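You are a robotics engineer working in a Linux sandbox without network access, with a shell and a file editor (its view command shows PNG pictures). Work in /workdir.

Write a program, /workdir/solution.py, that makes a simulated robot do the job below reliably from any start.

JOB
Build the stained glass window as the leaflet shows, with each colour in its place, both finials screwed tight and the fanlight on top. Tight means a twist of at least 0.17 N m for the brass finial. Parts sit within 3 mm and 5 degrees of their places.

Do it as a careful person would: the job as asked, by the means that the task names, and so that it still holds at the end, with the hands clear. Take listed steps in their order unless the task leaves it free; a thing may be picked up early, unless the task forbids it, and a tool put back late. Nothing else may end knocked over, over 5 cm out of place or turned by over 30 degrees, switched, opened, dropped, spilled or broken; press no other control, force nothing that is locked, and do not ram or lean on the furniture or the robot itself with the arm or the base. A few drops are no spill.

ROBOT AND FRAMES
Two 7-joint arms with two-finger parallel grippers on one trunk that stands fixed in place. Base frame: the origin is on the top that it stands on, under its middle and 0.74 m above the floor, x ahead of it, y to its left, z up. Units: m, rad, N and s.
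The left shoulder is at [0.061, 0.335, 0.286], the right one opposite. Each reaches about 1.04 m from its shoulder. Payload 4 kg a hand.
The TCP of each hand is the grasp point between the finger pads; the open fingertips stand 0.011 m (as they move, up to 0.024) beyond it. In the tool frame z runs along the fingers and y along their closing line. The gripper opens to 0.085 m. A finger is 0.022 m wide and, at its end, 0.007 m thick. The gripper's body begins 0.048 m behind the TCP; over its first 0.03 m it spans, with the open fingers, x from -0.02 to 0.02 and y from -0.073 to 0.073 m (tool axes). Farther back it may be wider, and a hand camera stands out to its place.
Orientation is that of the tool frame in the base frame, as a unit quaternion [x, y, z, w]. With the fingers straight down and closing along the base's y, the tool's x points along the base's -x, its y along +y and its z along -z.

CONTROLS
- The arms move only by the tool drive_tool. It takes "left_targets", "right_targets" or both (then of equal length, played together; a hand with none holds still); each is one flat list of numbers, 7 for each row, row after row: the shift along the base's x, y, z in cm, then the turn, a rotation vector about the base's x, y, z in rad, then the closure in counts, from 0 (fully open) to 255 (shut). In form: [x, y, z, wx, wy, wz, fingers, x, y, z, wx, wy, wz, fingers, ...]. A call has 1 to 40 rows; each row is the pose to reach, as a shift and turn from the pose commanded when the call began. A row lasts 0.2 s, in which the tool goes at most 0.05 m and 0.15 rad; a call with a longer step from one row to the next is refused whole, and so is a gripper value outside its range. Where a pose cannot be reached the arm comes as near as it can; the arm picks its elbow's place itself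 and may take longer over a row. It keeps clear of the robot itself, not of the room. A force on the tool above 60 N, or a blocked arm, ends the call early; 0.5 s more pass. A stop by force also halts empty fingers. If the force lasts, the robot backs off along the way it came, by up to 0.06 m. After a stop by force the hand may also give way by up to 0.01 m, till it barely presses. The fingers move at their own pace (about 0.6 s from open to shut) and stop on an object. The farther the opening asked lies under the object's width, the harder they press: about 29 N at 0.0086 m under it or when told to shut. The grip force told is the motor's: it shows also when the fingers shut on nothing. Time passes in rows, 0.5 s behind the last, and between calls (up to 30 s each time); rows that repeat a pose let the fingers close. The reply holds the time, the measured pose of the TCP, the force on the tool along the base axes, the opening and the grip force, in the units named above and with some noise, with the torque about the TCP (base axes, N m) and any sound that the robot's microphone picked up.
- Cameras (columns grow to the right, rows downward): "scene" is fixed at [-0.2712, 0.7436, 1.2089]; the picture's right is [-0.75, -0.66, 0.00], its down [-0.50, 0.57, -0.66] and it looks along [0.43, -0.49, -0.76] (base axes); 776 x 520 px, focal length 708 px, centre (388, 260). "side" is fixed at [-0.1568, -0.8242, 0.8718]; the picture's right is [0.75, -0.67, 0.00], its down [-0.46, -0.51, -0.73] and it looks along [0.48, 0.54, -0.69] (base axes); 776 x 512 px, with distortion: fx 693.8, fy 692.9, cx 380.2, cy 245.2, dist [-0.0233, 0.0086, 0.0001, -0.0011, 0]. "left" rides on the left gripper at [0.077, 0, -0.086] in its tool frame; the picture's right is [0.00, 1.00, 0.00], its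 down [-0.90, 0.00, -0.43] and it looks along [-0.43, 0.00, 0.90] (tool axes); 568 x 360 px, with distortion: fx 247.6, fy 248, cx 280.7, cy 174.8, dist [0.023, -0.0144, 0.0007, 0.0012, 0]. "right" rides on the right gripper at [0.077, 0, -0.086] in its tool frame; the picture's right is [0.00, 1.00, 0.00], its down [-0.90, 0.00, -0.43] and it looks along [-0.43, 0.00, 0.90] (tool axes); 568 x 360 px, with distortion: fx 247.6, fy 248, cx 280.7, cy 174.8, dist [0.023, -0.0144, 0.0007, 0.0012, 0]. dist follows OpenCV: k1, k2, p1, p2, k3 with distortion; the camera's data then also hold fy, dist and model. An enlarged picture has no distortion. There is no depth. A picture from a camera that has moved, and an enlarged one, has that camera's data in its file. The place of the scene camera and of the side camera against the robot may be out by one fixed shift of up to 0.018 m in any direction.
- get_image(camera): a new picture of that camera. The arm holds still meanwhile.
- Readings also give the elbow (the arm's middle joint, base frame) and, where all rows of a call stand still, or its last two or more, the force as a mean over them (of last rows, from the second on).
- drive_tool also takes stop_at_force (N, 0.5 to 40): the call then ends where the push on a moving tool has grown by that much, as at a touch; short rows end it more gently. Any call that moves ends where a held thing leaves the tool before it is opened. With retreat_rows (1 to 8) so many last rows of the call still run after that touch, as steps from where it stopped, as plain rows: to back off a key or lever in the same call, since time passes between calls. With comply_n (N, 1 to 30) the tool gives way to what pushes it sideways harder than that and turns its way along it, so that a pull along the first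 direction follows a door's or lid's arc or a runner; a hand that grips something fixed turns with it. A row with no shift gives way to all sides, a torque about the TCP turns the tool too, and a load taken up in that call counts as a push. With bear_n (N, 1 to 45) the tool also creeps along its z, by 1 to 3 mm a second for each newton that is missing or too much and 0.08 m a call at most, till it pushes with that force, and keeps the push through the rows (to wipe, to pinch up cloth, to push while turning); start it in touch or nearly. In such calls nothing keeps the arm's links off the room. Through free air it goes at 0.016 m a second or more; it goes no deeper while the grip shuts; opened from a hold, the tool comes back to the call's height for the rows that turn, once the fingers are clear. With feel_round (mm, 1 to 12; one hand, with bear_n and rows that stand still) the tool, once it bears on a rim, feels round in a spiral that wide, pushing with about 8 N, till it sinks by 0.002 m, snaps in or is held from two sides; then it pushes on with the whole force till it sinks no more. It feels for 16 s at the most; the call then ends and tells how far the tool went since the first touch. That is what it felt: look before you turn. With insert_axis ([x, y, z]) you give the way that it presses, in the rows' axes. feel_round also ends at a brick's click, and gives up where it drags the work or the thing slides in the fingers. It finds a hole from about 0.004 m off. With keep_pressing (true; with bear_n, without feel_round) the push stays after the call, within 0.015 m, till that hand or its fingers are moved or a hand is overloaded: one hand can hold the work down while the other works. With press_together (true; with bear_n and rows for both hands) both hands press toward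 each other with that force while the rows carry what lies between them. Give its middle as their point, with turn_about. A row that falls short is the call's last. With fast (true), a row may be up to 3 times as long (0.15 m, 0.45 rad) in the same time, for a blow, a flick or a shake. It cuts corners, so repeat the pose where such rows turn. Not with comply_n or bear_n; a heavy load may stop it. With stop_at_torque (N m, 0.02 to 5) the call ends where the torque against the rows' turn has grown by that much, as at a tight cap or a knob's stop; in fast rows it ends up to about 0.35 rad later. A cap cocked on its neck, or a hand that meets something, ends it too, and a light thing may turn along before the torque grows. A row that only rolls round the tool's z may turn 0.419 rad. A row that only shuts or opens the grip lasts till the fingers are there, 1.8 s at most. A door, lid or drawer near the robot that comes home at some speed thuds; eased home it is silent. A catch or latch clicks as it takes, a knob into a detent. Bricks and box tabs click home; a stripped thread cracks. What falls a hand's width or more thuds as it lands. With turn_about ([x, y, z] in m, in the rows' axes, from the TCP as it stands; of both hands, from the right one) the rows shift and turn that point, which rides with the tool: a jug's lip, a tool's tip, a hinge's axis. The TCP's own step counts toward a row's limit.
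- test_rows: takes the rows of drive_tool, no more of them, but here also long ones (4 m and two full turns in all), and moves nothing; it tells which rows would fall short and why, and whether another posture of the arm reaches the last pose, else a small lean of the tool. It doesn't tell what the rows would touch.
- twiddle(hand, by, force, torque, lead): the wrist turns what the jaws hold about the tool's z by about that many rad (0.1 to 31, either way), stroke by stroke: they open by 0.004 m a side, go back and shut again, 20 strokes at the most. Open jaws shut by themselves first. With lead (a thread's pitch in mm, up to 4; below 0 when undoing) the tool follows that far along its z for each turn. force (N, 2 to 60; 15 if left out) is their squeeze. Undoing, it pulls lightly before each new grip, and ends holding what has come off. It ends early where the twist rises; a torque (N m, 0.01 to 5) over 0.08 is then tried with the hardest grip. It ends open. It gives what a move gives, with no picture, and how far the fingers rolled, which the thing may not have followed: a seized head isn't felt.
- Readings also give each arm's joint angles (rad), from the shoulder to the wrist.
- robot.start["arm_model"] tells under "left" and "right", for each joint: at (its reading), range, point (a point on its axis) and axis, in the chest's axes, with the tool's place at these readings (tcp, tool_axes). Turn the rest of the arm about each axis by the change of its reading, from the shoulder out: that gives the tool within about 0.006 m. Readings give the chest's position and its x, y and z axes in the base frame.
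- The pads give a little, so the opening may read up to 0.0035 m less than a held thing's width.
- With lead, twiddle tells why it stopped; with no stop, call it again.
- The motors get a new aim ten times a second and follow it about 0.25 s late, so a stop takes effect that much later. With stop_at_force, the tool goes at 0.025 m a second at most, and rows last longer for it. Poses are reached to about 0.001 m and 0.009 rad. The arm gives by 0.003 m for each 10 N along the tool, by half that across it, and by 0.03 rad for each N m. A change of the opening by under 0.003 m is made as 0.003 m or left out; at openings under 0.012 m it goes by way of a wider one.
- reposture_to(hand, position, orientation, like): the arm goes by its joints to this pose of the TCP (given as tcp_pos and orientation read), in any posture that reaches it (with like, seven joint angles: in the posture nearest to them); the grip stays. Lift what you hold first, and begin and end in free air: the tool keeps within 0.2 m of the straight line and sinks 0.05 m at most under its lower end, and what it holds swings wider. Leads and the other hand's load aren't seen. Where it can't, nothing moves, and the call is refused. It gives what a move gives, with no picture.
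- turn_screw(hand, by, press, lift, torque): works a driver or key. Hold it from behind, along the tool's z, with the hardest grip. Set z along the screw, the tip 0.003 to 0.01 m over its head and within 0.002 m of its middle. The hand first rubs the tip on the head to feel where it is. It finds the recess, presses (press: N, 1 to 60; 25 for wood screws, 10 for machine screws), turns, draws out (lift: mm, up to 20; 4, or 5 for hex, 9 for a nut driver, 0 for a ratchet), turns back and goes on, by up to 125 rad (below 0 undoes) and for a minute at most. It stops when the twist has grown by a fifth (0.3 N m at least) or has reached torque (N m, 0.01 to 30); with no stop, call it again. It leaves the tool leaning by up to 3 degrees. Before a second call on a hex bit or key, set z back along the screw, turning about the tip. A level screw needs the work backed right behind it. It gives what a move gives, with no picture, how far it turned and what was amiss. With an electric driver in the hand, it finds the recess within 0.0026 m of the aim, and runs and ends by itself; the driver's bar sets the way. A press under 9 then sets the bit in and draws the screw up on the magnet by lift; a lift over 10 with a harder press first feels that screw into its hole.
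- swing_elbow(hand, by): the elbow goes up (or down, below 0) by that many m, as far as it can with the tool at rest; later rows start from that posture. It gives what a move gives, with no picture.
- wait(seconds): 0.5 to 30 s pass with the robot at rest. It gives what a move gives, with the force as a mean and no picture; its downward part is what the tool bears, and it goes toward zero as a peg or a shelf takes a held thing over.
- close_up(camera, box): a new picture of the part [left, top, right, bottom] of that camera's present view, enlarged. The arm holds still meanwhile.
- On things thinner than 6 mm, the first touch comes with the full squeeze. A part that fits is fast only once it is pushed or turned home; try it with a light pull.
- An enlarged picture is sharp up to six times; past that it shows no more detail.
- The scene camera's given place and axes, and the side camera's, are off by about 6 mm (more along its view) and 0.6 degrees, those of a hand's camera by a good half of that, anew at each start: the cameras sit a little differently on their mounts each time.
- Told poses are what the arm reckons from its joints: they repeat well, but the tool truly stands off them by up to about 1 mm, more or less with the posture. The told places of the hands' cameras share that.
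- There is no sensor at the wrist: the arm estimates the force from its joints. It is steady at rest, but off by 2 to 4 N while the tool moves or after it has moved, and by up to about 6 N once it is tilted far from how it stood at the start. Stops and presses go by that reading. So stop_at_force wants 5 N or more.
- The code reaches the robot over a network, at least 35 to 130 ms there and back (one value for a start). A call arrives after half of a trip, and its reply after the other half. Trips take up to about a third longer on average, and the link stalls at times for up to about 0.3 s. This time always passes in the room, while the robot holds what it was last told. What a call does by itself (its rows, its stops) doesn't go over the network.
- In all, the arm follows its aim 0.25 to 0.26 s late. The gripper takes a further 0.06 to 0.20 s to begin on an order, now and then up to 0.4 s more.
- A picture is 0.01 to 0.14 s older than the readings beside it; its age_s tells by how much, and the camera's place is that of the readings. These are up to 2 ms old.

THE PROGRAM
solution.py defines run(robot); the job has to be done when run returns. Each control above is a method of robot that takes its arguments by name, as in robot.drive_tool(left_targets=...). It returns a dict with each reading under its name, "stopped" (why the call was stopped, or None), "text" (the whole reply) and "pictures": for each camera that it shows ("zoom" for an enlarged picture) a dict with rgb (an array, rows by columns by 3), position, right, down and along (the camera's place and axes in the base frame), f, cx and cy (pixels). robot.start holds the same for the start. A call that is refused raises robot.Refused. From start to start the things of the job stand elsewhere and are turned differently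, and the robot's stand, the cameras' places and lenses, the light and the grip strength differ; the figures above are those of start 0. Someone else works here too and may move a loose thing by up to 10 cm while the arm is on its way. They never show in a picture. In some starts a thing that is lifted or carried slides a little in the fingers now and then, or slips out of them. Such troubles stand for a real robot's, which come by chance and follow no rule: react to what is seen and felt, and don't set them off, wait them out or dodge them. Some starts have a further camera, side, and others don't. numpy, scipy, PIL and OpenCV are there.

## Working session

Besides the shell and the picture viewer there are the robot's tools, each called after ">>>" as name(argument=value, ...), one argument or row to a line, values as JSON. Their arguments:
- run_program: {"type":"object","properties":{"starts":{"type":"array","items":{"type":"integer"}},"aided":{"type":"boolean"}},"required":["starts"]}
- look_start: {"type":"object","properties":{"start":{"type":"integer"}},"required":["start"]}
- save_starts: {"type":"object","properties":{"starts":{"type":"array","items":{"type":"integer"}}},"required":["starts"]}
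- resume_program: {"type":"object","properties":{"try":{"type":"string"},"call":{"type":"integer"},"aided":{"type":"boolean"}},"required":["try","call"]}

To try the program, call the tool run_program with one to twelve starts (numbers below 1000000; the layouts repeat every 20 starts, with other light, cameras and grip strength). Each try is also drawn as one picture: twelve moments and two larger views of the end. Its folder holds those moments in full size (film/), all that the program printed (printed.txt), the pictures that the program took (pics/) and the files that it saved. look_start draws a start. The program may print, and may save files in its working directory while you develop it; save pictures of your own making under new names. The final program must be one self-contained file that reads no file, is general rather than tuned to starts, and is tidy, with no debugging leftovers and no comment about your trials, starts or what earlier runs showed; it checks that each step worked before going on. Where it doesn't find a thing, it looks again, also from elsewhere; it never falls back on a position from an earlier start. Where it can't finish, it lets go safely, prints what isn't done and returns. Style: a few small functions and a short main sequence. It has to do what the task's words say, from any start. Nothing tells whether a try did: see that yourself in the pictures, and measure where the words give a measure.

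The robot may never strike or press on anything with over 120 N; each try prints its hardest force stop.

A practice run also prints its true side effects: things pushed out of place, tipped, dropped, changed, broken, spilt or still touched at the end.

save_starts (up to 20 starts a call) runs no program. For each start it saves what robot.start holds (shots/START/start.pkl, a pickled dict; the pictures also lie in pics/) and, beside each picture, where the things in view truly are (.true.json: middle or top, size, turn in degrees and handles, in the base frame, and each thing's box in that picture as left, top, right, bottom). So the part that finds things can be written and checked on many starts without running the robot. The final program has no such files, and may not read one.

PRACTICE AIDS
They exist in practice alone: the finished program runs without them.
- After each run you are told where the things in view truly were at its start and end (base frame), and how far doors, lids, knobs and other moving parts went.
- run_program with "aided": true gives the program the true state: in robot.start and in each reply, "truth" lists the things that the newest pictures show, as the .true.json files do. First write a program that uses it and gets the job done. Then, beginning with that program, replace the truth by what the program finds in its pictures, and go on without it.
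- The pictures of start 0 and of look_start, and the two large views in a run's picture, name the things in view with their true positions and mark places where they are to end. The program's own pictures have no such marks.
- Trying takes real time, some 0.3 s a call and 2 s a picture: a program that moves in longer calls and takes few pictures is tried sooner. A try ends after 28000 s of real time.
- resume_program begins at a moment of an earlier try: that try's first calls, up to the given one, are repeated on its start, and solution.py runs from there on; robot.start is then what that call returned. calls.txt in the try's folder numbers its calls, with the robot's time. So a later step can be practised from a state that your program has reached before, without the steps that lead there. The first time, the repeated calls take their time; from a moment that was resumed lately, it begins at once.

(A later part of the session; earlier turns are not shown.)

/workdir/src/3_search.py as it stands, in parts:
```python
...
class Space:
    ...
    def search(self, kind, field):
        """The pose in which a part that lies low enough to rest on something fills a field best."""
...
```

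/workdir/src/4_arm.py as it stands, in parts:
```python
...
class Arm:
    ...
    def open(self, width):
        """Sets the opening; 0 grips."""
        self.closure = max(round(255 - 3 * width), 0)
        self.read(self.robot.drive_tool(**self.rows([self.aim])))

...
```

View /workdir/runs/036_start81/film.png

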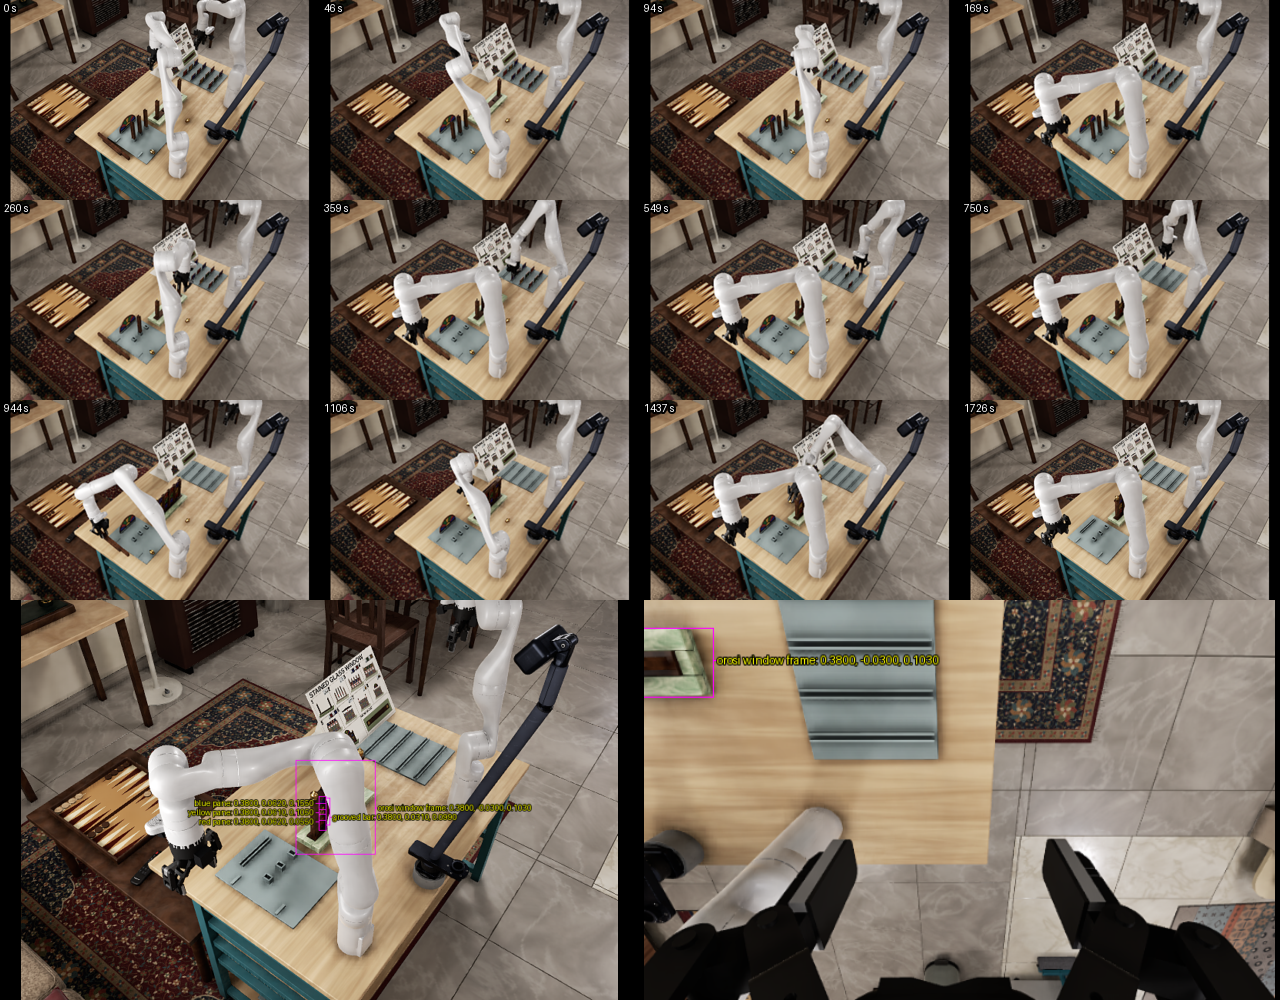

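```bash
cd /workdir && for s in 78 79 82; do W=210 ./pr 036_start$s 'frame q\|unreach\|posture' | sed -n '/==== place finial/,/==== place fanl/p' | grep -v 'twiddle\|force on' | head -60; echo; done
```

```text
#705 t=808 ==== place finial [-125.  194.]
#718 t=816 inspected finial q 1.03 moved [ 0.7 -0.3  0.6] turned 1 1 up [-0.01 -0.01  1.  ]  pics 108 110 3
#719 t=816 pick left finial [290. 275.  27.] build approach [ 0.    0.01 -1.  ] cam [-0.   -1.   -0.01] goal [400. -99. 194.]
#725 t=824 picked w=25.0 off plan [0.   0.02 0.33]
#730 t=829    held q 0.04 moved [ 0.18  0.48  0.37  0.85 -0.02  0.  ] 
#733 t=834    sounded [ 0.   -0.   -0.71]
#735 t=837    in [-0.   -0.41  5.82]
#739 t=1030    screwed True
#745 t=1035    filled q 0.66 
#745 t=1035 ==== place finial [125. 194.]
#753 t=1045     swing_elbow  ['left hand out of reach, approached as far as the arm can: row 1']
#761 t=1048 inspected finial q 0.74 moved [ 3.8 -1.8  1.5] turned 16 2 up [0.68 0.73 0.07]  pics 113 115 3
#772 t=1057 inspected finial q 0.45 moved [-0.1 -0.  -0.1] turned 0 0 up [0.68 0.73 0.08]  pics 113 118 6
the finial is not where it was
#775 t=1063     drive_tool  ['left hand out of reach, approached as far as the arm can: row 9 (row 9: joint 6 at its end (1 is at the shoulder); short by 0.025 m and 0.0 rad)']
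#837 t=1130 survey: frame [393.39  25.8    2.6 ] leaflet [ 527.19 -402.27    0.06] 2 loose of 2 pic 136
#837 t=1130      fanlight [495. 310.  52.] up [ 0.01 -0.    1.  ] 0.93 
#837 t=1130      finial [309. 354.  21.] up [ 0.72  0.69 -0.12] 0.87 
#837 t=1130 ==== place finial [125. 194.]
#850 t=1166 inspected finial q 1.01 moved [0.8 0.7 0.4] turned 12 179 up [0.72 0.69 0.09]  pics 137 139 3
#861 t=1174 inspected finial q 1.03 moved [ 0.3  0.4 -0.3] turned 3 0 up [0.72 0.69 0.04]  pics 137 142 6
#862 t=1174 pick left finial [311. 355.  21.] set down approach [-0.48 -0.48 -0.74] cam [-0.52 -0.52  0.68] goal [521.  92.   0.]
#870 t=1185 picked w=25.0 off plan [ 0.    1.26 -0.18]
#870 t=1185 set down finial [520.53  91.64   0.35   0.     0.     0.  ]
#879 t=1198 ==== place finial [125. 194.]
#890 t=1204 inspected finial q 1.02 moved [-0.4 -0.5 -0.4] turned 1 1 up [-0.02  0.01  1.  ]  pics 143 145 3
#891 t=1204 pick left finial [520.  91.  20.] build approach [-0.   -0.01 -1.  ] cam [-0.   -1.    0.01] goal [388. 150. 194.]
#897 t=1212 picked w=24.6 off plan [-0.   -0.79  0.03]
#902 t=1216    held q 0.07 moved [-0.1   1.   -2.07  1.81 -0.02 -0.  ] 
#905 t=1220    sounded [-0.    0.    0.41]
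#907 t=1222    in [0.19 0.07 5.08]
#911 t=1409    screwed True
#917 t=1414    filled q 0.79 
#917 t=1414 ==== place fanlight [  0. 194.]

#736 t=863 ==== place finial [-125.  194.]
#763 t=892 inspected finial q 0.92 moved [ 3.5 -0.5 -1.5] turned 7 180 up [-0.01 -1.   -0.06]  pics 120 122 3
#764 t=892 pick left finial [325. 222.  19.] set down approach [ 0.    0.07 -1.  ] cam [0.05 1.   0.07] goal [511.  80.  12.]
#772 t=903 picked w=24.0 off plan [-0.    2.21 -0.29]
#772 t=903 set down finial [510.99  80.01  11.69 -90.     0.     0.  ]
#783 t=920 ==== place finial [-125.  194.]
#798 t=935 inspected finial q 0.82 moved [ 3.1 -1.1  4.8] turned 16 179 up [-0.2   0.98 -0.05]  pics 123 125 3
#815 t=945 inspected finial q 0.86 moved [-0.1 -0.   0.1] turned 3 175 up [-0.19  0.98 -0.  ]  pics 123 128 6
#822 t=945 pick left finial [299. 391.  19.] set down approach [ 0.14 -0.7  -0.71] cam [ 0.13 -0.69  0.71] goal [576.  80.  -0.]
#830 t=960 picked w=24.0 off plan [ 0.    2.16 -0.42]
#830 t=960 set down finial [575.99  80.    -0.24   0.     0.     0.  ]
#840 t=975     drive_tool  ['left hand out of reach, approached as far as the arm can: row 2 (row 2: joint 6 at its end (1 is at the shoulder); short by 0.016 m and 0.0 rad)']
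#840 t=975 ==== place finial [-125.  194.]
#851 t=983 inspected finial q 1.03 moved [ 0.4 -0.3  0.3] turned 1 0 up [0.   0.01 1.  ]  pics 129 131 3
#852 t=983 pick left finial [576.  80.  20.] build approach [-0.   -0.01 -1.  ] cam [-0.   -1.    0.01] goal [ 381. -105.  193.]
#858 t=992 picked w=24.0 off plan [-0.   -0.58 -0.13]
#863 t=998    held q 0.13 moved [ 0.01  0.68 -2.69  1.15 -0.03 -0.  ] 
#866 t=1002    sounded [0.   0.01 0.76]
#868 t=1005    in [-0.41  0.    5.62]
#872 t=1194    screwed True
#878 t=1198    filled q 0.77 
#878 t=1198 ==== place finial [125. 194.]
#892 t=1230 inspected finial q 0.95 moved [0.6 1.4 0.9] turned 3 178 up [-0.03  1.   -0.04]  pics 134 136 3
#900 t=1242     swing_elbow  ['left hand out of reach, approached as far as the arm can: row 1']
#908 t=1249 inspected finial q 0.94 moved [-0.4  0.1 -0.1] turned 3 1 up [-0.01  1.    0.01]  pics 134 139 6
#909 t=1249 pick left finial [510. 101.  12.] set down approach [ 0.01 -0.7  -0.71] cam [ 0.01 -0.71  0.7 ] goal [511. -10.  -0.]
#917 t=1260 picked w=24.0 off plan [ 0.   1.6 -0.6]
#917 t=1260 set down finial [510.83  -9.95  -0.38   0.     0.   180.  ]
#921 t=1267     swing_elbow  ['left hand out of reach, approached as far as the arm can: row 1']
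#927 t=1279 ==== place finial [125. 194.]
#943 t=1302 inspected finial q 1.02 moved [-0.5  0.2  0.4] turned 1 179 up [-0.01 -0.01  1.  ]  pics 140 142 3
#945 t=1302 pick right finial [511. -11.  20.] build approach [ 0.    0.01 -1.  ] cam [0.01 1.   0.01] goal [381. 145. 194.]
#951 t=1311 picked w=24.0 off plan [0.   0.41 0.08]
#956 t=1316    held q 0.12 moved [ 0.1  -0.68 -2.9  -1.03 -0.01 -0.01] 
#959 t=1321    sounded [-0.   -0.    0.81]
#961 t=1323    in [-0.14  0.34  5.08]
#965 t=1507    screwed True
#971 t=1513    filled q 0.81 
#971 t=1513 ==== place fanlight [  0. 194.]

#822 t=952 ==== place finial [-125.  194.]
#833 t=958 inspected finial q 0.86 moved [ 1.2  0.6 -0.1] turned 3 1 up [ 0.54  0.84 -0.05]  pics 132 134 3
#834 t=958 pick left finial [286.  36.  12.] set down approach [-0.03 -0.05 -1.  ] cam [-0.52 -0.85  0.06] goal [526.  82.  12.]
#842 t=969 picked w=25.2 off plan [0.   0.82 0.17]
#842 t=969 set down finial [526.34  81.78  12.29 -90.     0.     0.  ]
#851 t=982 ==== place finial [-125.  194.]
#857 t=990     swing_elbow  ['left hand out of reach, approached as far as the arm can: row 1']
#865 t=996 inspected finial q 0.91 moved [-0.2 -0.1 -0. ] turned 4 3 up [0.05 1.   0.04]  pics 135 137 3
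#866 t=996 pick left finial [526. 101.  13.] set down approach [-0.05 -0.67 -0.74] cam [-0.05 -0.74  0.67] goal [522.  -8.   0.]
the fingers missed the finial
#937 t=1080 survey: frame [393.3   27.67  -2.99] leaflet [ 527.36 -413.89   -0.1 ] 3 loose of 3 pic 155
#937 t=1080      fanlight [496. 311.  52.] up [0. 0. 1.] 0.84 
#937 t=1080      finial [592.  74.  14.] up [-0.75 -0.65  0.11] 0.73 
#937 t=1080      finial [251. 365.  19.] up [-0.92  0.37 -0.09] 0.64 
#937 t=1080 ==== place finial [-125.  194.]
#951 t=1123 inspected finial q 0.97 moved [-1.5 -1.4 -0.7] turned 5 178 up [-0.74 -0.67  0.03]  pics 156 158 3
#957 t=1131     swing_elbow  ['left hand out of reach, approached as far as the arm can: row 1']
#966 t=1139 inspected finial q 0.92 moved [ 0.2 -0.1  0.7] turned 1 179 up [-0.73 -0.68  0.04]  pics 156 161 6
#988 t=1151 inspected finial q 0.9 moved [ 0.1  0.3 -0.4] turned 0 0 up [-0.74 -0.68  0.03]  pics 156 164 9
#989 t=1151 pick left finial [591.  73.  13.] set down approach [ 0.49  0.47 -0.73] cam [0.53 0.51 0.68] goal [526.  81.   0.]
#996 t=1166     swing_elbow  ['left hand out of reach, approached as far as the arm can: row 1']
#1001 t=1174 picked w=24.8 off plan [ 0.    0.62 -0.24]
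#1001 t=1174 set down finial [526.26  80.8    0.41   0.     0.     0.  ]
#1009 t=1186 ==== place finial [-125.  194.]
#1014 t=1190     swing_elbow  ['left hand out of reach, approached as far as the arm can: row 1']
#1021 t=1194 inspected finial q 0.98 moved [-0.   2.1 -0.6] turned 1 0 up [ 0.   -0.01  1.  ]  pics 165 167 3
#1022 t=1194 pick left finial [526.  83.  20.] build approach [-0.    0.01 -1.  ] cam [ 0.   -1.   -0.01] goal [387. -97. 194.]
#1028 t=1203 picked w=24.4 off plan [-0.   -0.33  0.33]
#1033 t=1209    held q 0.04 moved [ 0.06  0.49 -0.79  0.53 -0.    0.  ] 
#1036 t=1215    sounded [-0.    0.   -0.47]
#1038 t=1217    in [-0.81  1.08  5.3 ]
#1042 t=1408    screwed True
#1048 t=1413    filled q 0.74 
#1048 t=1413 ==== place finial [125. 194.]
#1061 t=1422 inspected finial q 1.02 moved [-1.  -0.9  1.3] turned 4 176 up [-0.9   0.43 -0.05]  pics 170 172 3
#1062 t=1422 pick left finial [250. 364.  21.] set down approach [-0.26  0.13 -0.96] cam [ 0.85 -0.44 -0.29] goal [526.  82.  12.]
#1070 t=1432 picked w=24.0 off plan [0.   1.21 0.55]
#1070 t=1432 set down finial [526.07  81.53  12.47 -90.     0.     0.  ]
#1079 t=1446 ==== place finial [125. 194.]
#1093 t=1459     swing_elbow  ['left hand out of reach, approached as far as the arm can: row 1']
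#1094 t=1459 inspected finial q 0.88 moved [0.6 2.3 0. ] turned 0 0 up [ 0.  1. -0.]  pics 173 175 3
#1098 t=1459 pick left finial [526. 105.  13.] set down approach [-0.   -0.71 -0.71] cam [-0.   -0.71  0.71] goal [276.  95.   0.]
#1106 t=1471 picked w=24.4 off plan [0.   0.94 0.99]
#1106 t=1471 set down finial [276.42  94.6    0.48   0.     0.     0.  ]
#1117 t=1485 ==== place finial [125. 194.]
#1128 t=1491 inspected finial q 1.01 moved [ 0.4  0.9 -1.2] turned 1 0 up [-0.   -0.01  1.  ]  pics 176 178 3
#1129 t=1491 pick left finial [276.  95.  20.] build approach [-0.    0.01 -1.  ] cam [ 0.   -1.   -0.01] goal [400. 153. 194.]
#1135 t=1499 picked w=24.0 off plan [ 0.    0.03 -0.06]
#1139 t=1502    held q 0.09 moved [-0.06  0.74  0.15  1.19 -0.02  0.  ] 
#1142 t=1506    sounded [-0.    0.   -1.17]
#1144 t=1508    in [-0.81  0.05  5.1 ]
#1148 t=1695    screwed True
#1155 t=1701    filled q 0.79 
#1155 t=1701 ==== place fanlight [  0. 194.]
```

```bash
cd /workdir && cat see.py; cat dev.py | head -90
```

```text
# see.py RUN idx... [k=2] [cols=2] [kind=rail]
import sys
from dev import *
opt=dict(a.split('=') for a in sys.argv[2:] if '=' in a)
V,A=runviews(sys.argv[1]); ims=[]
for a in sys.argv[2:]:
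    if '=' in a: continue
    v=V[int(a)]; w=next((u for u in V[int(a):] if 'after' in u.entry),v)
    P=scene_of(w if opt.get('when','after')=='after' else v,opt.get('when','after'))
    P=[p for p in P if p.kind!='leaflet']
    crop=None
    if 'kind' in opt:
        c=[p for p in P if p.kind==opt['kind']]; crop=min(c,key=lambda p:norm(p.middle-v.tool[:3,3]))
    ims.append(overlay(v,P if opt.get('draw','1')=='1' else [],k=float(opt.get('k',1.5)),crop=crop,text=f'{a} {v.tag} {v.arm.name}'))
sheet(ims,int(opt.get('cols',2)))
# offline helpers
import pickle,glob,numpy as np,cv2,types
np.set_printoptions(precision=2,suppress=True,linewidth=200)
src=''.join(open(f).read() for f in sorted(glob.glob('/workdir/src/*.py')))
exec(compile(src,'sol','exec'))
class FakeArm:
    def __init__(s,name): s.name=name; s.camera_error=np.eye(4)
def oldviews(run,arms=None):
    arms=arms or {n:FakeArm(n) for n in('left','right')}; V=[]
    for e in pickle.load(open(f'/workdir/runs/{run}/log.pkl','rb')):
        if e.get('hand') not in arms or 'pic' not in e: V.append(None); continue
        a=arms[e['hand']]
        if 'pose' in e: a.pose=e['pose']; a.width=e['width']
        else: a.pose=pose_of(e['p']*1000,Rotation.from_matrix(e['R'])); a.width=e['w']*1000
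        v=View(e['pic'],a); v.tag=e['tag']; v.entry=e; v.tool=a.pose; V.append(v)
    return V,arms
def overlay(v,parts,others=None,k=2,crop=None,mask=True,text=''):
    im=(255*(np.clip(v.rgb[:,:,::-1],0,255)/255.)**0.7).astype(np.uint8)
    im=cv2.resize(im,None,fx=k,fy=k,interpolation=cv2.INTER_CUBIC)
    if mask:
        cs,_=cv2.findContours(cv2.resize(v.masked,None,fx=k,fy=k,interpolation=cv2.INTER_NEAREST),cv2.RETR_LIST,cv2.CHAIN_APPROX_SIMPLE); cv2.drawContours(im,cs,-1,(255,128,0),1)
    for p in parts:
        off,pts,_,sc=misfits(v,p,v.hidden(p,parts if others is None else others),1.5)
        if not len(pts): continue
        for (x,y),o,s in zip(v.project(pts)[0],off,sc):
            cv2.circle(im,(int(((x+.5)*k-.5)*8),int(((y+.5)*k-.5)*8)),8,(0,255,0) if abs(o)<.5+.7/s else (255,0,255),-1,cv2.LINE_AA,3)
    if crop is not None:
        c=(v.project(carry(crop.pose,crop.shape.corners))[0]+.5)*k; lo=np.maximum(c.min(0)-20,0).astype(int); hi=np.maximum(c.max(0)+20,lo+5).astype(int)
        im=im[lo[1]:hi[1],lo[0]:hi[0]].copy()
    if text and im.size: cv2.putText(im,text,(4,14),0,.5,(0,255,255),1)
    return im
def sheet(ims,cols,out='/workdir/tmp/a.png',size=None):
    ims=[i for i in ims if i.size]
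    if size: ims=[cv2.resize(i,None,fx=min(size[0]/i.shape[1],size[1]/i.shape[0]),fy=min(size[0]/i.shape[1],size[1]/i.shape[0]),interpolation=cv2.INTER_AREA) for i in ims]
    H=max(i.shape[0] for i in ims);W=max(i.shape[1] for i in ims)
    M=np.zeros(((len(ims)+cols-1)//cols*H,cols*W,3),np.uint8)
    for n,i in enumerate(ims): M[n//cols*H:n//cols*H+i.shape[0],n%cols*W:n%cols*W+i.shape[1]]=i
    cv2.imwrite(out,M)
def six(T): return np.r_[T[:3,3],Rotation.from_matrix(T[:3,:3]).as_rotvec(degrees=True)]
def load(run):
    V,A=oldviews(run); P,E=pickle.load(open(f'/workdir/runs/{run}/found.pkl','rb'))
    for n in A: A[n].camera_error=E[n]
    return [v for v in V if v],A,[Part(k,p) for k,p in P]
def readlog(run):
    f=open(sorted(glob.glob(f'/workdir/runs/{run}/log.pk?')+glob.glob(f'/workdir/runs/{run}_*/log.pk?'))[0],'rb'); L=[]
    if f.name.endswith('pkl'): return pickle.load(f)
    while True:
        try: L.append(pickle.load(f))
        except Exception: return L
def runviews(run):
    L=readlog(run); V=[]; arms={n:FakeArm(n) for n in('left','right')}
    for e in L:
        a=arms[e['hand']]; a.pose=e['pose']; a.width=e['width']; a.camera_error=e['error']
        v=View(e['pic'],a); v.tag=e['tag']; v.entry=e; v.tool=a.pose; v.index=len(V); V.append(v)
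    return V,arms
def scene_of(v,key='after'):
    s=v.entry.get(key) or v.entry['before']
    return [Part(k,p,None,c) for k,p,c,b,l in s]
def load2(run):
    V,A=runviews(run); P,E=pickle.load(open(glob.glob(f'/workdir/runs/{run}*')[0]+'/found.pkl','rb'))
    for n in A: A[n].camera_error=E[n]
    return V,A,[Part(k,p) for k,p in P]
class FakeRobot:
    class Refused(Exception): pass
    start={f'{n}_{k}':v for n in('left','right') for k,v in dict(tcp_pos=[.3,.62*(1 if n=='left' else -1),.43],orientation=[1,0,0,0],grip_width=.085,elbow=[0,0,.7],**{'joint angles':[0]*7}).items()}
    def test_rows(s,**k): return dict(text='every row is in reach')
def bench_of(entry,key='before',filled=None):
    b=Bench(FakeRobot()); S=entry[key]
    b.frame.local=S[0][1]; b.leaflet=Part('leaflet',S[1][1])
    for k,p,c,bearer,l in S[2:]:
        if bearer=='frame': b.built.append(Part(k,l,b.frame,c))
        else: b.loose.append(Part(k,p,None,c))
    for a in b.arms:
        a.rest=hand_pose((300,620*a.side,430),180); a.pose=a.aim=a.rest; a.park=lambda:True
        if a.name==entry['hand']: a.pose=a.aim=entry['pose']; a.width=entry['width']
    return b
```

```bash
cd /workdir && ./py see.py 036_start78 113 114 115 116 117 118 k=5 cols=3 kind=finial && cp tmp/a.png tmp/b.png && ./py see.py 036_start81 106 107 108 109 k=1.2 cols=2 && W=210 ./pr 036_start81 'frame q\|unreach\|posture' | grep -A8 'survey: frame' | head -40
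```

```text
#92 t=139 survey: frame [380.33 -30.03   0.05] leaflet [ 528.3  -449.97    0.72] 19 loose of 19 pic 27
#92 t=139      fanlight [495. 260.  52.] up [0. 0. 1.] 0.92 
#92 t=139      finial [209. -18.  12.] up [-0.17 -0.98 -0.04] 0.81 
#92 t=139      finial [243. 325.  18.] up [ 0.99 -0.1   0.1 ] 0.75 
#92 t=139      rail [463. 426.  12.] up [-0.07 -1.   -0.03] 0.42 
#92 t=139 ==== place bar [-60.5   6. ]
#105 t=180 inspected bar q 0.93 moved [ 0.  -0.5  0.3] turned 0 3 up [-0. -0.  1.]  pics 28 30 3
#105 t=180    squared by 1.8
#106 t=180 pick left bar [391. 200. 102.] build approach [-0.  0. -1.] cam [ 0. -1. -0.] goal [380. -91.   6.]
--
#757 t=869 survey: frame [380.62 -29.82  -0.06] leaflet [ 528.3  -449.97    0.72] 4 loose of 4 pic 126
#757 t=869      fanlight [495. 261.  52.] up [0.01 0.   1.  ] 0.93 
#757 t=869      finial [209. -17.  13.] up [-0.17 -0.98 -0.12] 0.81 
#757 t=869      finial [244. 328.  18.] up [ 0.99 -0.12  0.09] 0.77 
#757 t=869      rail [463. 436.  13.] up [0.07 1.   0.03] 0.94 
#757 t=869 ==== place rail [  0. 180.]
#772 t=910 inspected rail q 0.89 moved [-0.1 -0.5  0.7] turned 3 3 up [ 0.07  1.   -0.02]  pics 127 129 3
#785 t=916     drive_tool  ['left hand out of reach, approached as far as the arm can: row 7 (row 7: joint 6 at its end (1 is at the shoulder); short by 0.018 m and 0.0 rad)']
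#787 t=928 pick left rail [463. 435.  13.] hand over approach [-0.33  0.02 -0.94] cam [-0.94  0.07  0.33] goal [530. -19. 190.]
```

View /workdir/tmp/b.png

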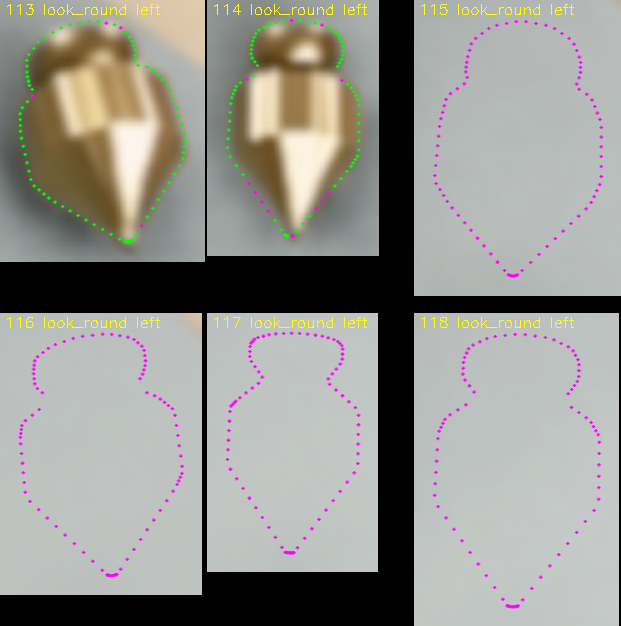

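View /workdir/tmp/a.png

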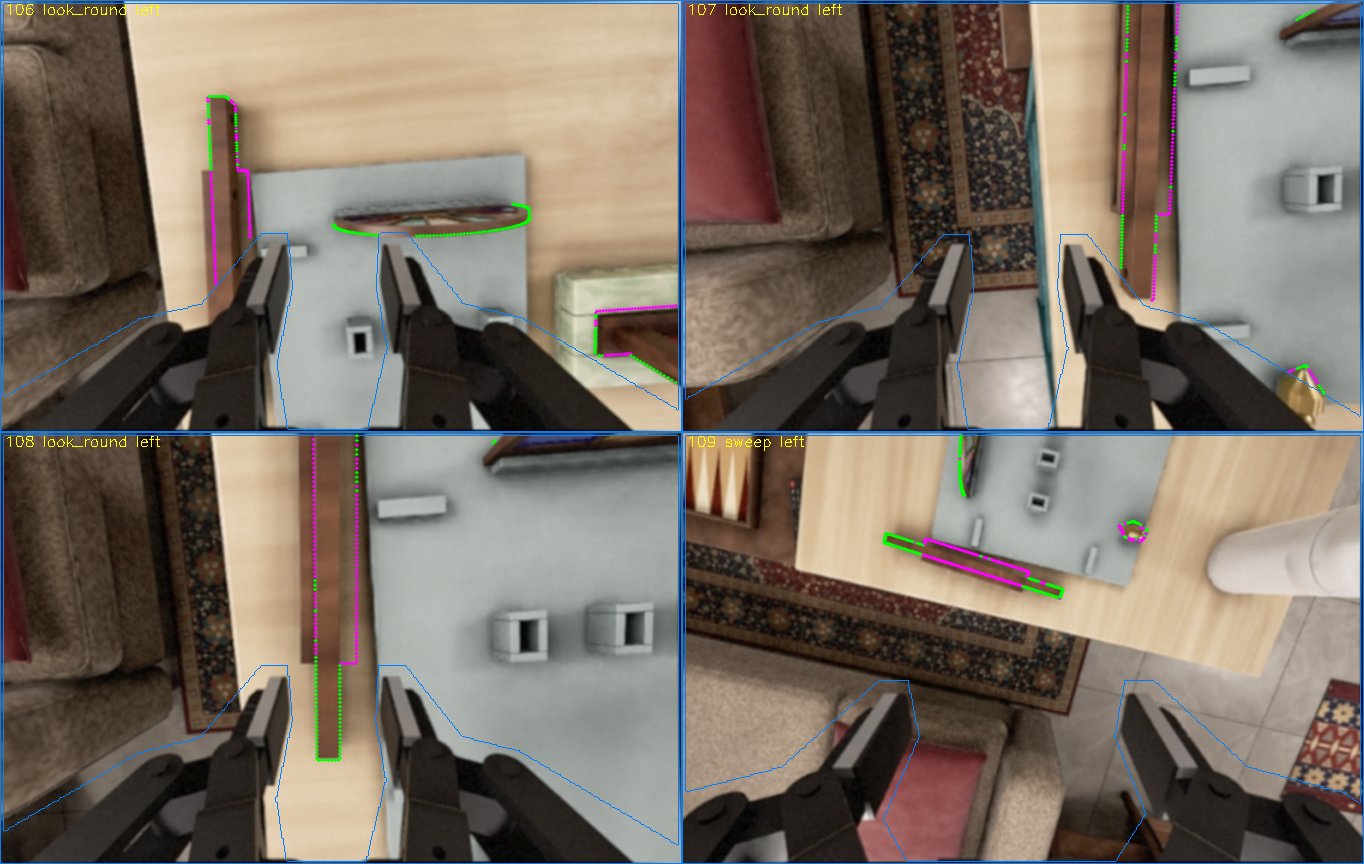

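```bash
cd /workdir && sed -n '864,876p' runs/036_start82/calls.txt | cut -c1-260; echo; W=230 ./pr 036_start82 'frame q' | grep -B8 -A3 'held up'; echo; W=230 ./pr 036_start83 'frame q' | sed -n '/==== place rail/,/==== place finial/p'; sed -n '700,712p' runs/036_start83/calls.txt | cut -c1-260
```

```text
864 996.3 s drive_tool
865 996.3 s get_image
866 997.3 s test_rows
867 998.0 s drive_tool
868 998.1 s test_rows
869 999.0 s drive_tool
870 1002.2 s drive_tool
871 1003.7 s drive_tool
872 1005.0 s drive_tool
873 1006.1 s drive_tool
874 1007.1 s drive_tool
875 1009.9 s drive_tool
876 1012.6 s reposture_to

#609 t=713    filled q 0.77 
#609 t=713 ==== place red pane [ 30.25 130.  ]
#610 t=713     unreachable: right hand would fall short: row 19, 20, 21, 22, 23, 24 (row 19: joint 4 at its end (1 is at the shoulder); sh
#617 t=720     posture swing_elbow right [-1.25  0.62 -0.81  2.07 -0.06  0.88  2.08] [ 128.  -560.   632.1] -> [-0.95  0.49 -0.37  2.08 -0.34  0.93  2.4 ] [ 170.3 -493.9  657. ] tcp moved [-0.1  0.   0. ]
#617 t=720     swing_elbow  ['right hand out of reach, approached as far as the arm can: row 1']
#624 t=724 inspected red pane q 0.95 moved [-1.4  0.2  0.3] turned 1 1 up [ 0.04 -0.01  1.  ]  pics 96 98 3
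#631 t=733     drive_tool  ['right hand out of reach, approached as far as the arm can: row 4 (row 4: joint 1 at its end (1 is at the shoulder); short by 0.002 m and 0.052 rad)']
#632 t=734     drive_tool  ['right hand out of reach, approached as far as the arm can: row 1 (row 1: joint 1 at its end (1 is at the shoulder); short by 0.004 m and 0.087 rad)']
the right arm was held up on its way
#637 t=744     posture reposture_to right [-2.17 -0.24 -0.86  1.66 -0.21  2.05  0.12] [ 111.  -241.1  694. ] -> [-0.79  0.15  0.12  1.29 -0.02  1.7   0.9 ] [ 101.9 -380.   700.9] tcp moved [ 123.7 -200.5   -0.1]
#696 t=800     posture reposture_to right [-2.53 -0.81 -2.11  0.37 -1.09  2.04  1.24] [ 304.1 -139.9  572. ] -> [-0.8   0.15  0.11  1.3  -0.02  1.69  0.91] [ 101.  -379.9  702.1] tcp moved [-264.1 -630.9    0.5]
#696 t=800 sits in survey red pane False 0.09

#687 t=769 ==== place rail [  0. 180.]
#702 t=793 inspected rail q 0.95 moved [ 0.5 -0.1  0.7] turned 5 5 up [ 0.03 -0.    1.  ]  pics 112 114 3
#703 t=793 pick left rail [344. 367.  20.] build approach [ 0.  0. -1.] cam [-0.06 -1.   -0.  ] goal [380.  20. 180.]
#707 t=798     drive_tool stopped in row 2 (left hand): the force on the tool changed by as much []
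#708 t=800     drive_tool stopped in row 1 (left hand): the force on the tool changed by as much []
fingers blocked
#709 t=800 ==== place rail [  0. 180.]
#721 t=808 inspected rail q 0.97 moved [-0.2  0.4 -0.4] turned 0 0 up [0.02 0.   1.  ]  pics 115 117 3
#722 t=808 pick left rail [344. 367.  20.] build approach [-0. -0. -1.] cam [-0.06 -1.    0.  ] goal [380.  20. 180.]
#728 t=816 picked w=24.0 off plan [-0.   -0.22 -0.08]
#733 t=820    held q 0.92 moved [-0.01 -0.54 -0.03  0.   -0.    0.01] 
#735 t=824     drive_tool stopped in row 2 (left hand): the force on the tool changed by as much []
#736 t=824    sounded [-0.   -0.    0.08]
#738 t=827     drive_tool stopped in row 2 (left hand): the force on the tool changed by as much []
#741 t=830     drive_tool stopped in row 2 (left hand): the force on the tool changed by as much []
#744 t=834     drive_tool stopped in row 2 (left hand): the force on the tool changed by as much []
#747 t=837     drive_tool stopped in row 2 (left hand): the force on the tool changed by as much []
#750 t=840     drive_tool stopped in row 1 (left hand): the force on the tool changed by as much []
#753 t=843     drive_tool stopped in row 1 (left hand): the force on the tool changed by as much []
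#756 t=847     drive_tool stopped in row 2 (left hand): the force on the tool changed by as much []
#756 t=847    in [-1.   -0.94  0.44]
#762 t=852    filled q 0.93 
#762 t=852 ==== place finial [-125.  194.]
700 790.8 s test_rows
701 792.7 s drive_tool
702 792.7 s get_image
703 793.6 s test_rows
704 794.3 s drive_tool
705 794.4 s test_rows
706 795.1 s drive_tool
707 798.5 s drive_tool
708 799.5 s drive_tool
709 800.5 s drive_tool
710 800.8 s test_rows
711 801.5 s drive_tool
712 801.6 s test_rows
```

```bash
cd /workdir && ./py see.py 036_start83 112 113 114 115 116 117 k=1.0 cols=2
```

```text
(no output)
```

View /workdir/tmp/a.png

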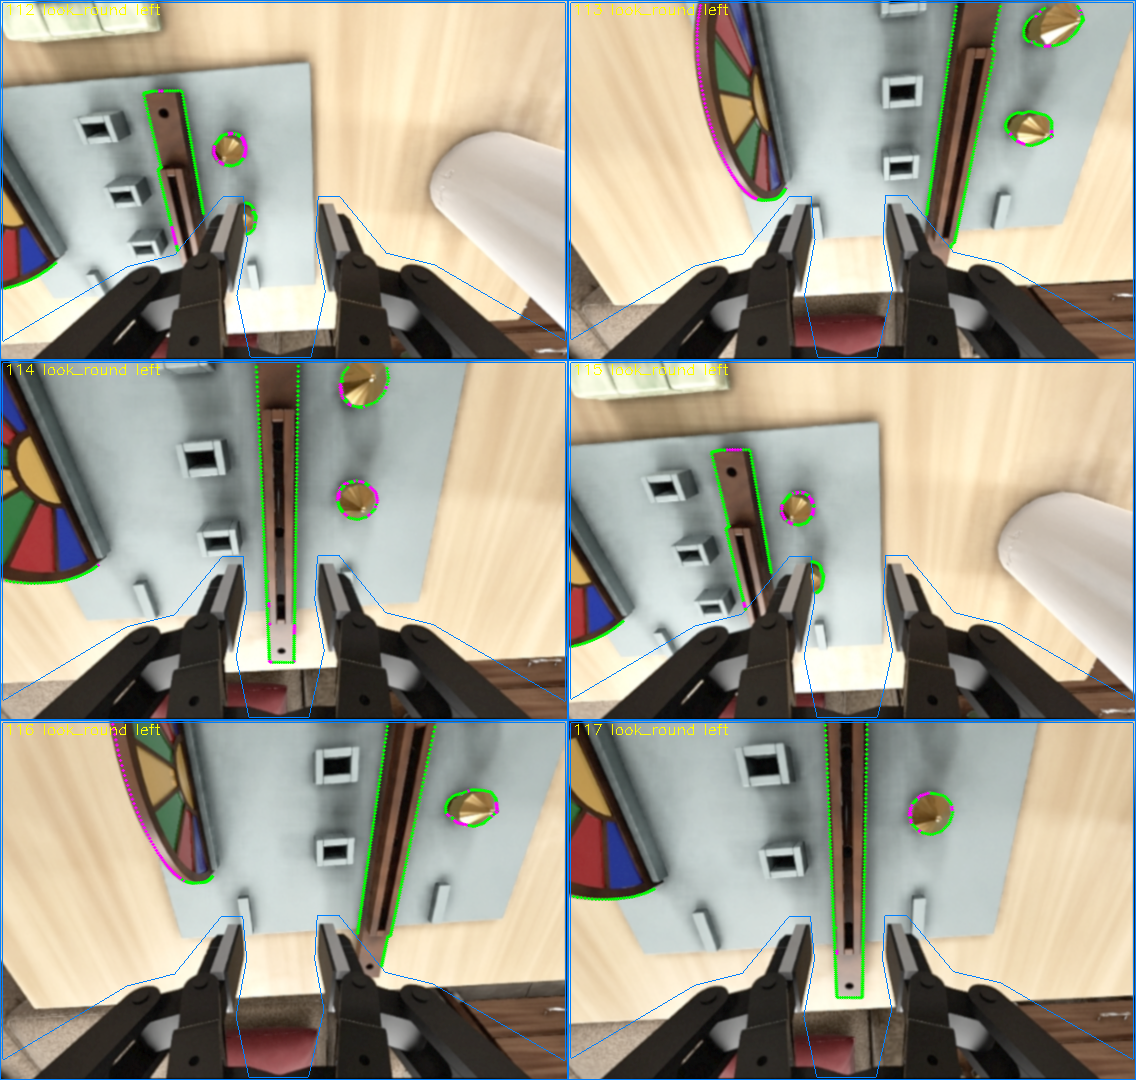

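```bash
cd /workdir && python3 - <<'E'
import glob,re
for d in sorted(glob.glob('runs/03[0-6]*')):
    try: L=[l.rstrip() for l in open(d+'/printed.txt') if l.strip()]
    except: continue
    on=False
    for l in L:
        if '==== place' in l: on='rail' in l
        if not on: continue
        m=re.match(r'#(\d+) t=(\d+) +(.*)',l)
        if not m: continue
        c,s=int(m[1]),m[3]
        if s.startswith('pick '): pk=s.split()[1]+' '+re.search(r'cam (\[.*?\])',s)[1]
        if s.startswith('picked'): off=s[7:]
        if s.startswith('held q'): hq=s[5:]
        if s.startswith('frame q'): fq=s[6:]
        if s.startswith('sounded'): last=c
        if s.startswith(('in ','NOT IN')): print(d[5:],(c-last-2)//3,re.sub(' +',' ',' '.join([s,'|',pk,'|',hq[:32],'|',fq[:40]])))
E
```

```text
031_start66 1 in [-0.65 1.34 0.8 ] | left [ 1. 0.02 -0. ] | q 0.69 moved [ 0.53 0.02 0.34 | q 0.84 moved [ 1.49 -0.01 0.01 0.11] p
031_start70 2 in [-0.36 -1.21 0.3 ] | left [ 1. -0. -0.] | q 0.63 moved [ 0.04 -0.24 -0.64 | q 0.89 moved [ 0.1 -0. 0. 0.19] p
031_start71 0 in [-0.12 -0.9 0.8 ] | left [-1. -0. 0.01] | q 0.86 moved [-0.29 -0.45 -1.77 | q 0.93 moved [-0.29 -0. -0. 0.3 ] p
035_start72 5 in [-0.45 0.84 0.1 ] | left [ 0.99 -0.14 0. ] | q 0.93 moved [-0.19 0.67 -0.3 | q 0.9 moved [ 0. -0. 0. 0.13] pi
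035_start73 0 in [0.54 0.74 0.71] | left [1. 0.05 0. ] | q 0.92 moved [-0.06 0.48 -0.77 | q 0.87 moved [ 0.41 -0. 0. 0.14] p
035_start74 1 in [0.73 0.89 0.39] | left [ 1. -0. -0.] | q 0.91 moved [ 0.2 0.52 -0.9 | q 0.91 moved [-0.12 -0. -0. 0.12] p
035_start75 0 in [0.34 0.38 0.8 ] | left [ 0.99 -0.13 -0.05] | q 0.87 moved [ 0.19 0.27 -0.04 | q 0.92 moved [0.29 0.01 0. 0.13] pic 1
035_start76 4 in [0.85 0.28 0. ] | left [ 0.94 0.32 -0.07] | q 0.94 moved [ 0.41 0.75 -4.51 | q 0.88 moved [-0.87 -0.02 0. 0.16] p
035_start77 0 in [-0.93 -0.34 0.4 ] | left [-0.04 -1. 0. ] | q 0.89 moved [ 0.11 -0.4 -0.26 | q 0.83 moved [ 0.54 -0. 0. 0.01] p
036_start78 2 in [-0.29 -0.74 0.6 ] | left [ 1. -0. -0.] | q 0.92 moved [-0.32 -0.07 -0.68 | q 0.86 moved [ 0.44 -0. 0. 0.06] p
036_start79 0 in [ 0.81 -0.73 0.82] | left [-1. 0. -0.] | q 0.92 moved [ 0.71 0.33 0.15 | q 0.9 moved [ 0.62 -0. 0. 0.26] pi
036_start80 2 in [ 0.99 -0.52 0.3 ] | left [ 0.94 -0.33 0.06] | q 0.81 moved [ 0.11 -0.55 -1.32 | q 0.85 moved [-0.75 -0. -0. 0.05] p
036_start81 3 in [-0.71 0.42 -0.09] | right [ 0.94 -0.23 -0.23] | q 0.73 moved [-0.13 0.26 1.22 | q 0.91 moved [ 0.63 -0. 0. 0.01] p
036_start82 5 in [-0.6 1.9 0.2] | left [-0.06 -1. 0.01] | q 0.81 moved [-0.03 -0.15 -1.2 | q 0.87 moved [1.52 0. 0.01 0.2 ] pic 1
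036_start83 6 in [-1. -0.94 0.44] | left [-0.06 -1. 0. ] | q 0.92 moved [-0.01 -0.54 -0.03 | q 0.87 moved [-0.01 0. 0. 0.12] p
```

```bash
cd /workdir && grep -h -B6 'left the tool' runs/0[23]*/printed.txt | grep 'picked\|left the tool\|pick ' | cut -c1-130 | head -60
```

```text
#832 t=1190 pick left finial [201. 343.  11.] set down approach [-0.32  0.   -0.95] cam [ 0.95 -0.01 -0.32] goal [517.  82.  12.]
#838 t=1202 picked w=25.3 off plan [0.   0.22 0.81]
#841 t=1207     drive_tool stopped in row 7 (left hand): the held thing left the tool; the comman ['heard: thud']
#1868 t=1239 pick left finial [510.  99.  12.] set down approach [-0.    0.35 -0.94] cam [ 0.   -0.94 -0.35] goal [510.  80.  12.]
#1876 t=1283     drive_tool stopped in row 2 (left hand): the held thing left the tool; the comman []
#1646 t=1663 pick left finial [243. 330.  20.] set down approach [-0.66  0.09 -0.75] cam [ 0.74 -0.1  -0.66] goal [510.  30.   1.]
#1654 t=1676 picked w=24.8 off plan [ 0.    2.02 -0.28]
#1656 t=1678     drive_tool stopped in row 4 (left hand): the held thing left the tool; the comman []
#2089 t=2268 pick right finial [ 501. -113.   13.] set down approach [ 0.05  0.62 -0.78] cam [0.06 0.78 0.62] goal [510.  -0.   1.
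#2097 t=2280 picked w=24.8 off plan [0.   1.66 0.06]
#2099 t=2282     drive_tool stopped in row 3 (right hand): the held thing left the tool; the comma []
#106 t=182 pick left bar [390. 250. 102.] build approach [-0.  0. -1.] cam [ 0.07 -1.   -0.  ] goal [387. -41.   6.]
#112 t=191     drive_tool stopped in row 2 (left hand): the held thing left the tool; the comman []
#1285 t=1880 pick left fanlight [493. 314.  53.] build approach [-0.  0. -1.] cam [ 0.04 -1.   -0.  ] goal [388.  20. 194.]
#1292 t=1889     drive_tool stopped in row 1 (left hand): the held thing left the tool; the comman []
#179 t=248 pick left bar [389. 311. 102.] build approach [-0.  0. -1.] cam [ 0.02 -1.   -0.  ] goal [380.  81.   6.]
#185 t=255 picked w=18.0 off plan [-0.   -0.62 -0.29]
#188 t=258     drive_tool stopped in row 4 (left hand): the held thing left the tool; the comman []
#1105 t=1433 pick right finial [260. -88.  20.] build approach [-0.  0. -1.] cam [ 0. -1. -0.] goal [380.  95. 194.]
#1111 t=1443 picked w=23.9 off plan [ 0.    0.57 -0.69]
#1113 t=1444     drive_tool stopped in row 4 (right hand): the held thing left the tool; the comma []
#819 t=1172 pick left finial [268.  23.  13.] set down approach [ 0.05  0.04 -1.  ] cam [0.78 0.62 0.07] goal [520.  87.  12.]
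#828 t=1185 picked w=24.8 off plan [-0.    1.08 -0.38]
#830 t=1186     drive_tool stopped in row 1 (left hand): the held thing left the tool; the comman []
#106 t=176 pick left bar [391. 250. 101.] build approach [ 0.  0. -1.] cam [-0.04 -1.   -0.  ] goal [390. -32.   6.]
#112 t=184 picked w=18.0 off plan [0.   0.65 0.49]
#116 t=190     drive_tool stopped in row 4 (left hand): the held thing left the tool; the comman ['heard: thud']
#324 t=418 pick right red pane [ 330. -500.   32.] build approach [ 0.  0. -1.] cam [-0. -1. -0.] goal [380. 111.  80.]
#330 t=426     drive_tool stopped in row 2 (right hand): the held thing left the tool; the comma []
#443 t=558 pick right yellow pane [ 330. -340.   32.] build approach [-0. -0. -1.] cam [-0. -1.  0.] goal [380. -71.  80.]
#449 t=567     drive_tool stopped in row 2 (right hand): the held thing left the tool; the comma []
#450 t=567     drive_tool stopped in row 1 (right hand): the held thing left the tool; the comma []
#602 t=744 pick right green pane [ 255. -420.   32.] build approach [ 0.    0.27 -0.96] cam [-0.   -0.96 -0.27] goal [380.  50. 11
#609 t=752     drive_tool stopped in row 1 (right hand): the held thing left the tool; the comma []
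#1079 t=1451 pick left finial [205. 377.  12.] set down approach [-0.14 -0.56 -0.82] cam [ 0.2   0.79 -0.57] goal [510.  80.  13.]
#1087 t=1464 picked w=24.0 off plan [-0.    9.68 -0.26]
#1090 t=1467     drive_tool stopped in row 6 (left hand): the held thing left the tool; the comman ['heard: thud']
#182 t=268 pick left bar [391. 310. 102.] build approach [-0.  0. -1.] cam [ 0. -1. -0.] goal [381.  81.   6.]
#188 t=276 picked w=18.2 off plan [ 0.    0.06 -0.01]
#190 t=277     drive_tool stopped in row 4 (left hand): the held thing left the tool; the comman []
#270 t=376 pick left bar [350. 193.  32.] hand over approach [-0.03 -0.16 -0.99] cam [ 0.19  0.97 -0.17] goal [530. 127.  93.]
#276 t=385 picked w=18.2 off plan [-0.69  0.   -0.35]
#278 t=387     drive_tool stopped in row 4 (left hand): the held thing left the tool; the comman ['heard: thud']
#145 t=216 pick left bar [390. 310. 101.] build approach [ 0.    0.01 -1.  ] cam [-0.03 -1.   -0.01] goal [392.  26.   6.]
#151 t=224 picked w=18.0 off plan [-0.   -0.04  0.47]
#155 t=228     drive_tool stopped in row 4 (left hand): the held thing left the tool; the comman ['heard: thud']
#753 t=859 pick left finial [290. 275.  27.] build approach [ 0.  0. -1.] cam [-0. -1. -0.] goal [ 380. -106.  194.]
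#759 t=867 picked w=24.8 off plan [ 0.    0.21 -0.51]
#763 t=872     drive_tool stopped in row 4 (left hand): the held thing left the tool; the comman ['heard: thud']
#148 t=222 pick left bar [390. 311. 101.] build approach [-0.    0.01 -1.  ] cam [ 0.01 -1.   -0.01] goal [380.  20.   6.]
#157 t=232 picked w=18.0 off plan [-0.   -0.58  0.17]
#161 t=237     drive_tool stopped in row 4 (left hand): the held thing left the tool; the comman []
#325 t=534 picked w=18.0 off plan [-1.3   0.   -0.43]
#347 t=558 pick left bar [529. -18. 155.] build approach [ 0.01 -0.71 -0.7 ] cam [ 1.   -0.    0.02] goal [380.  81.   6.]
#357 t=579 picked w=18.0 off plan [ 0.    0.01 -0.49]
#360 t=582     drive_tool stopped in row 6 (left hand): the held thing left the tool; the comman ['heard: thud, thud']
#705 t=977 pick right yellow pane [ 330. -340.   32.] build approach [ 0.  0. -1.] cam [-0.01 -1.   -0.  ] goal [379. -70.  80.]
#712 t=985     drive_tool stopped in row 1 (right hand): the held thing left the tool; the comma []
#922 t=1310 pick left finial [517. 101.  13.] set down approach [ 0.05 -0.64 -0.77] cam [ 0.06 -0.77  0.64] goal [511.  -9.   0.]
#930 t=1320 picked w=25.2 off plan [0.   1.93 0.39]
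```

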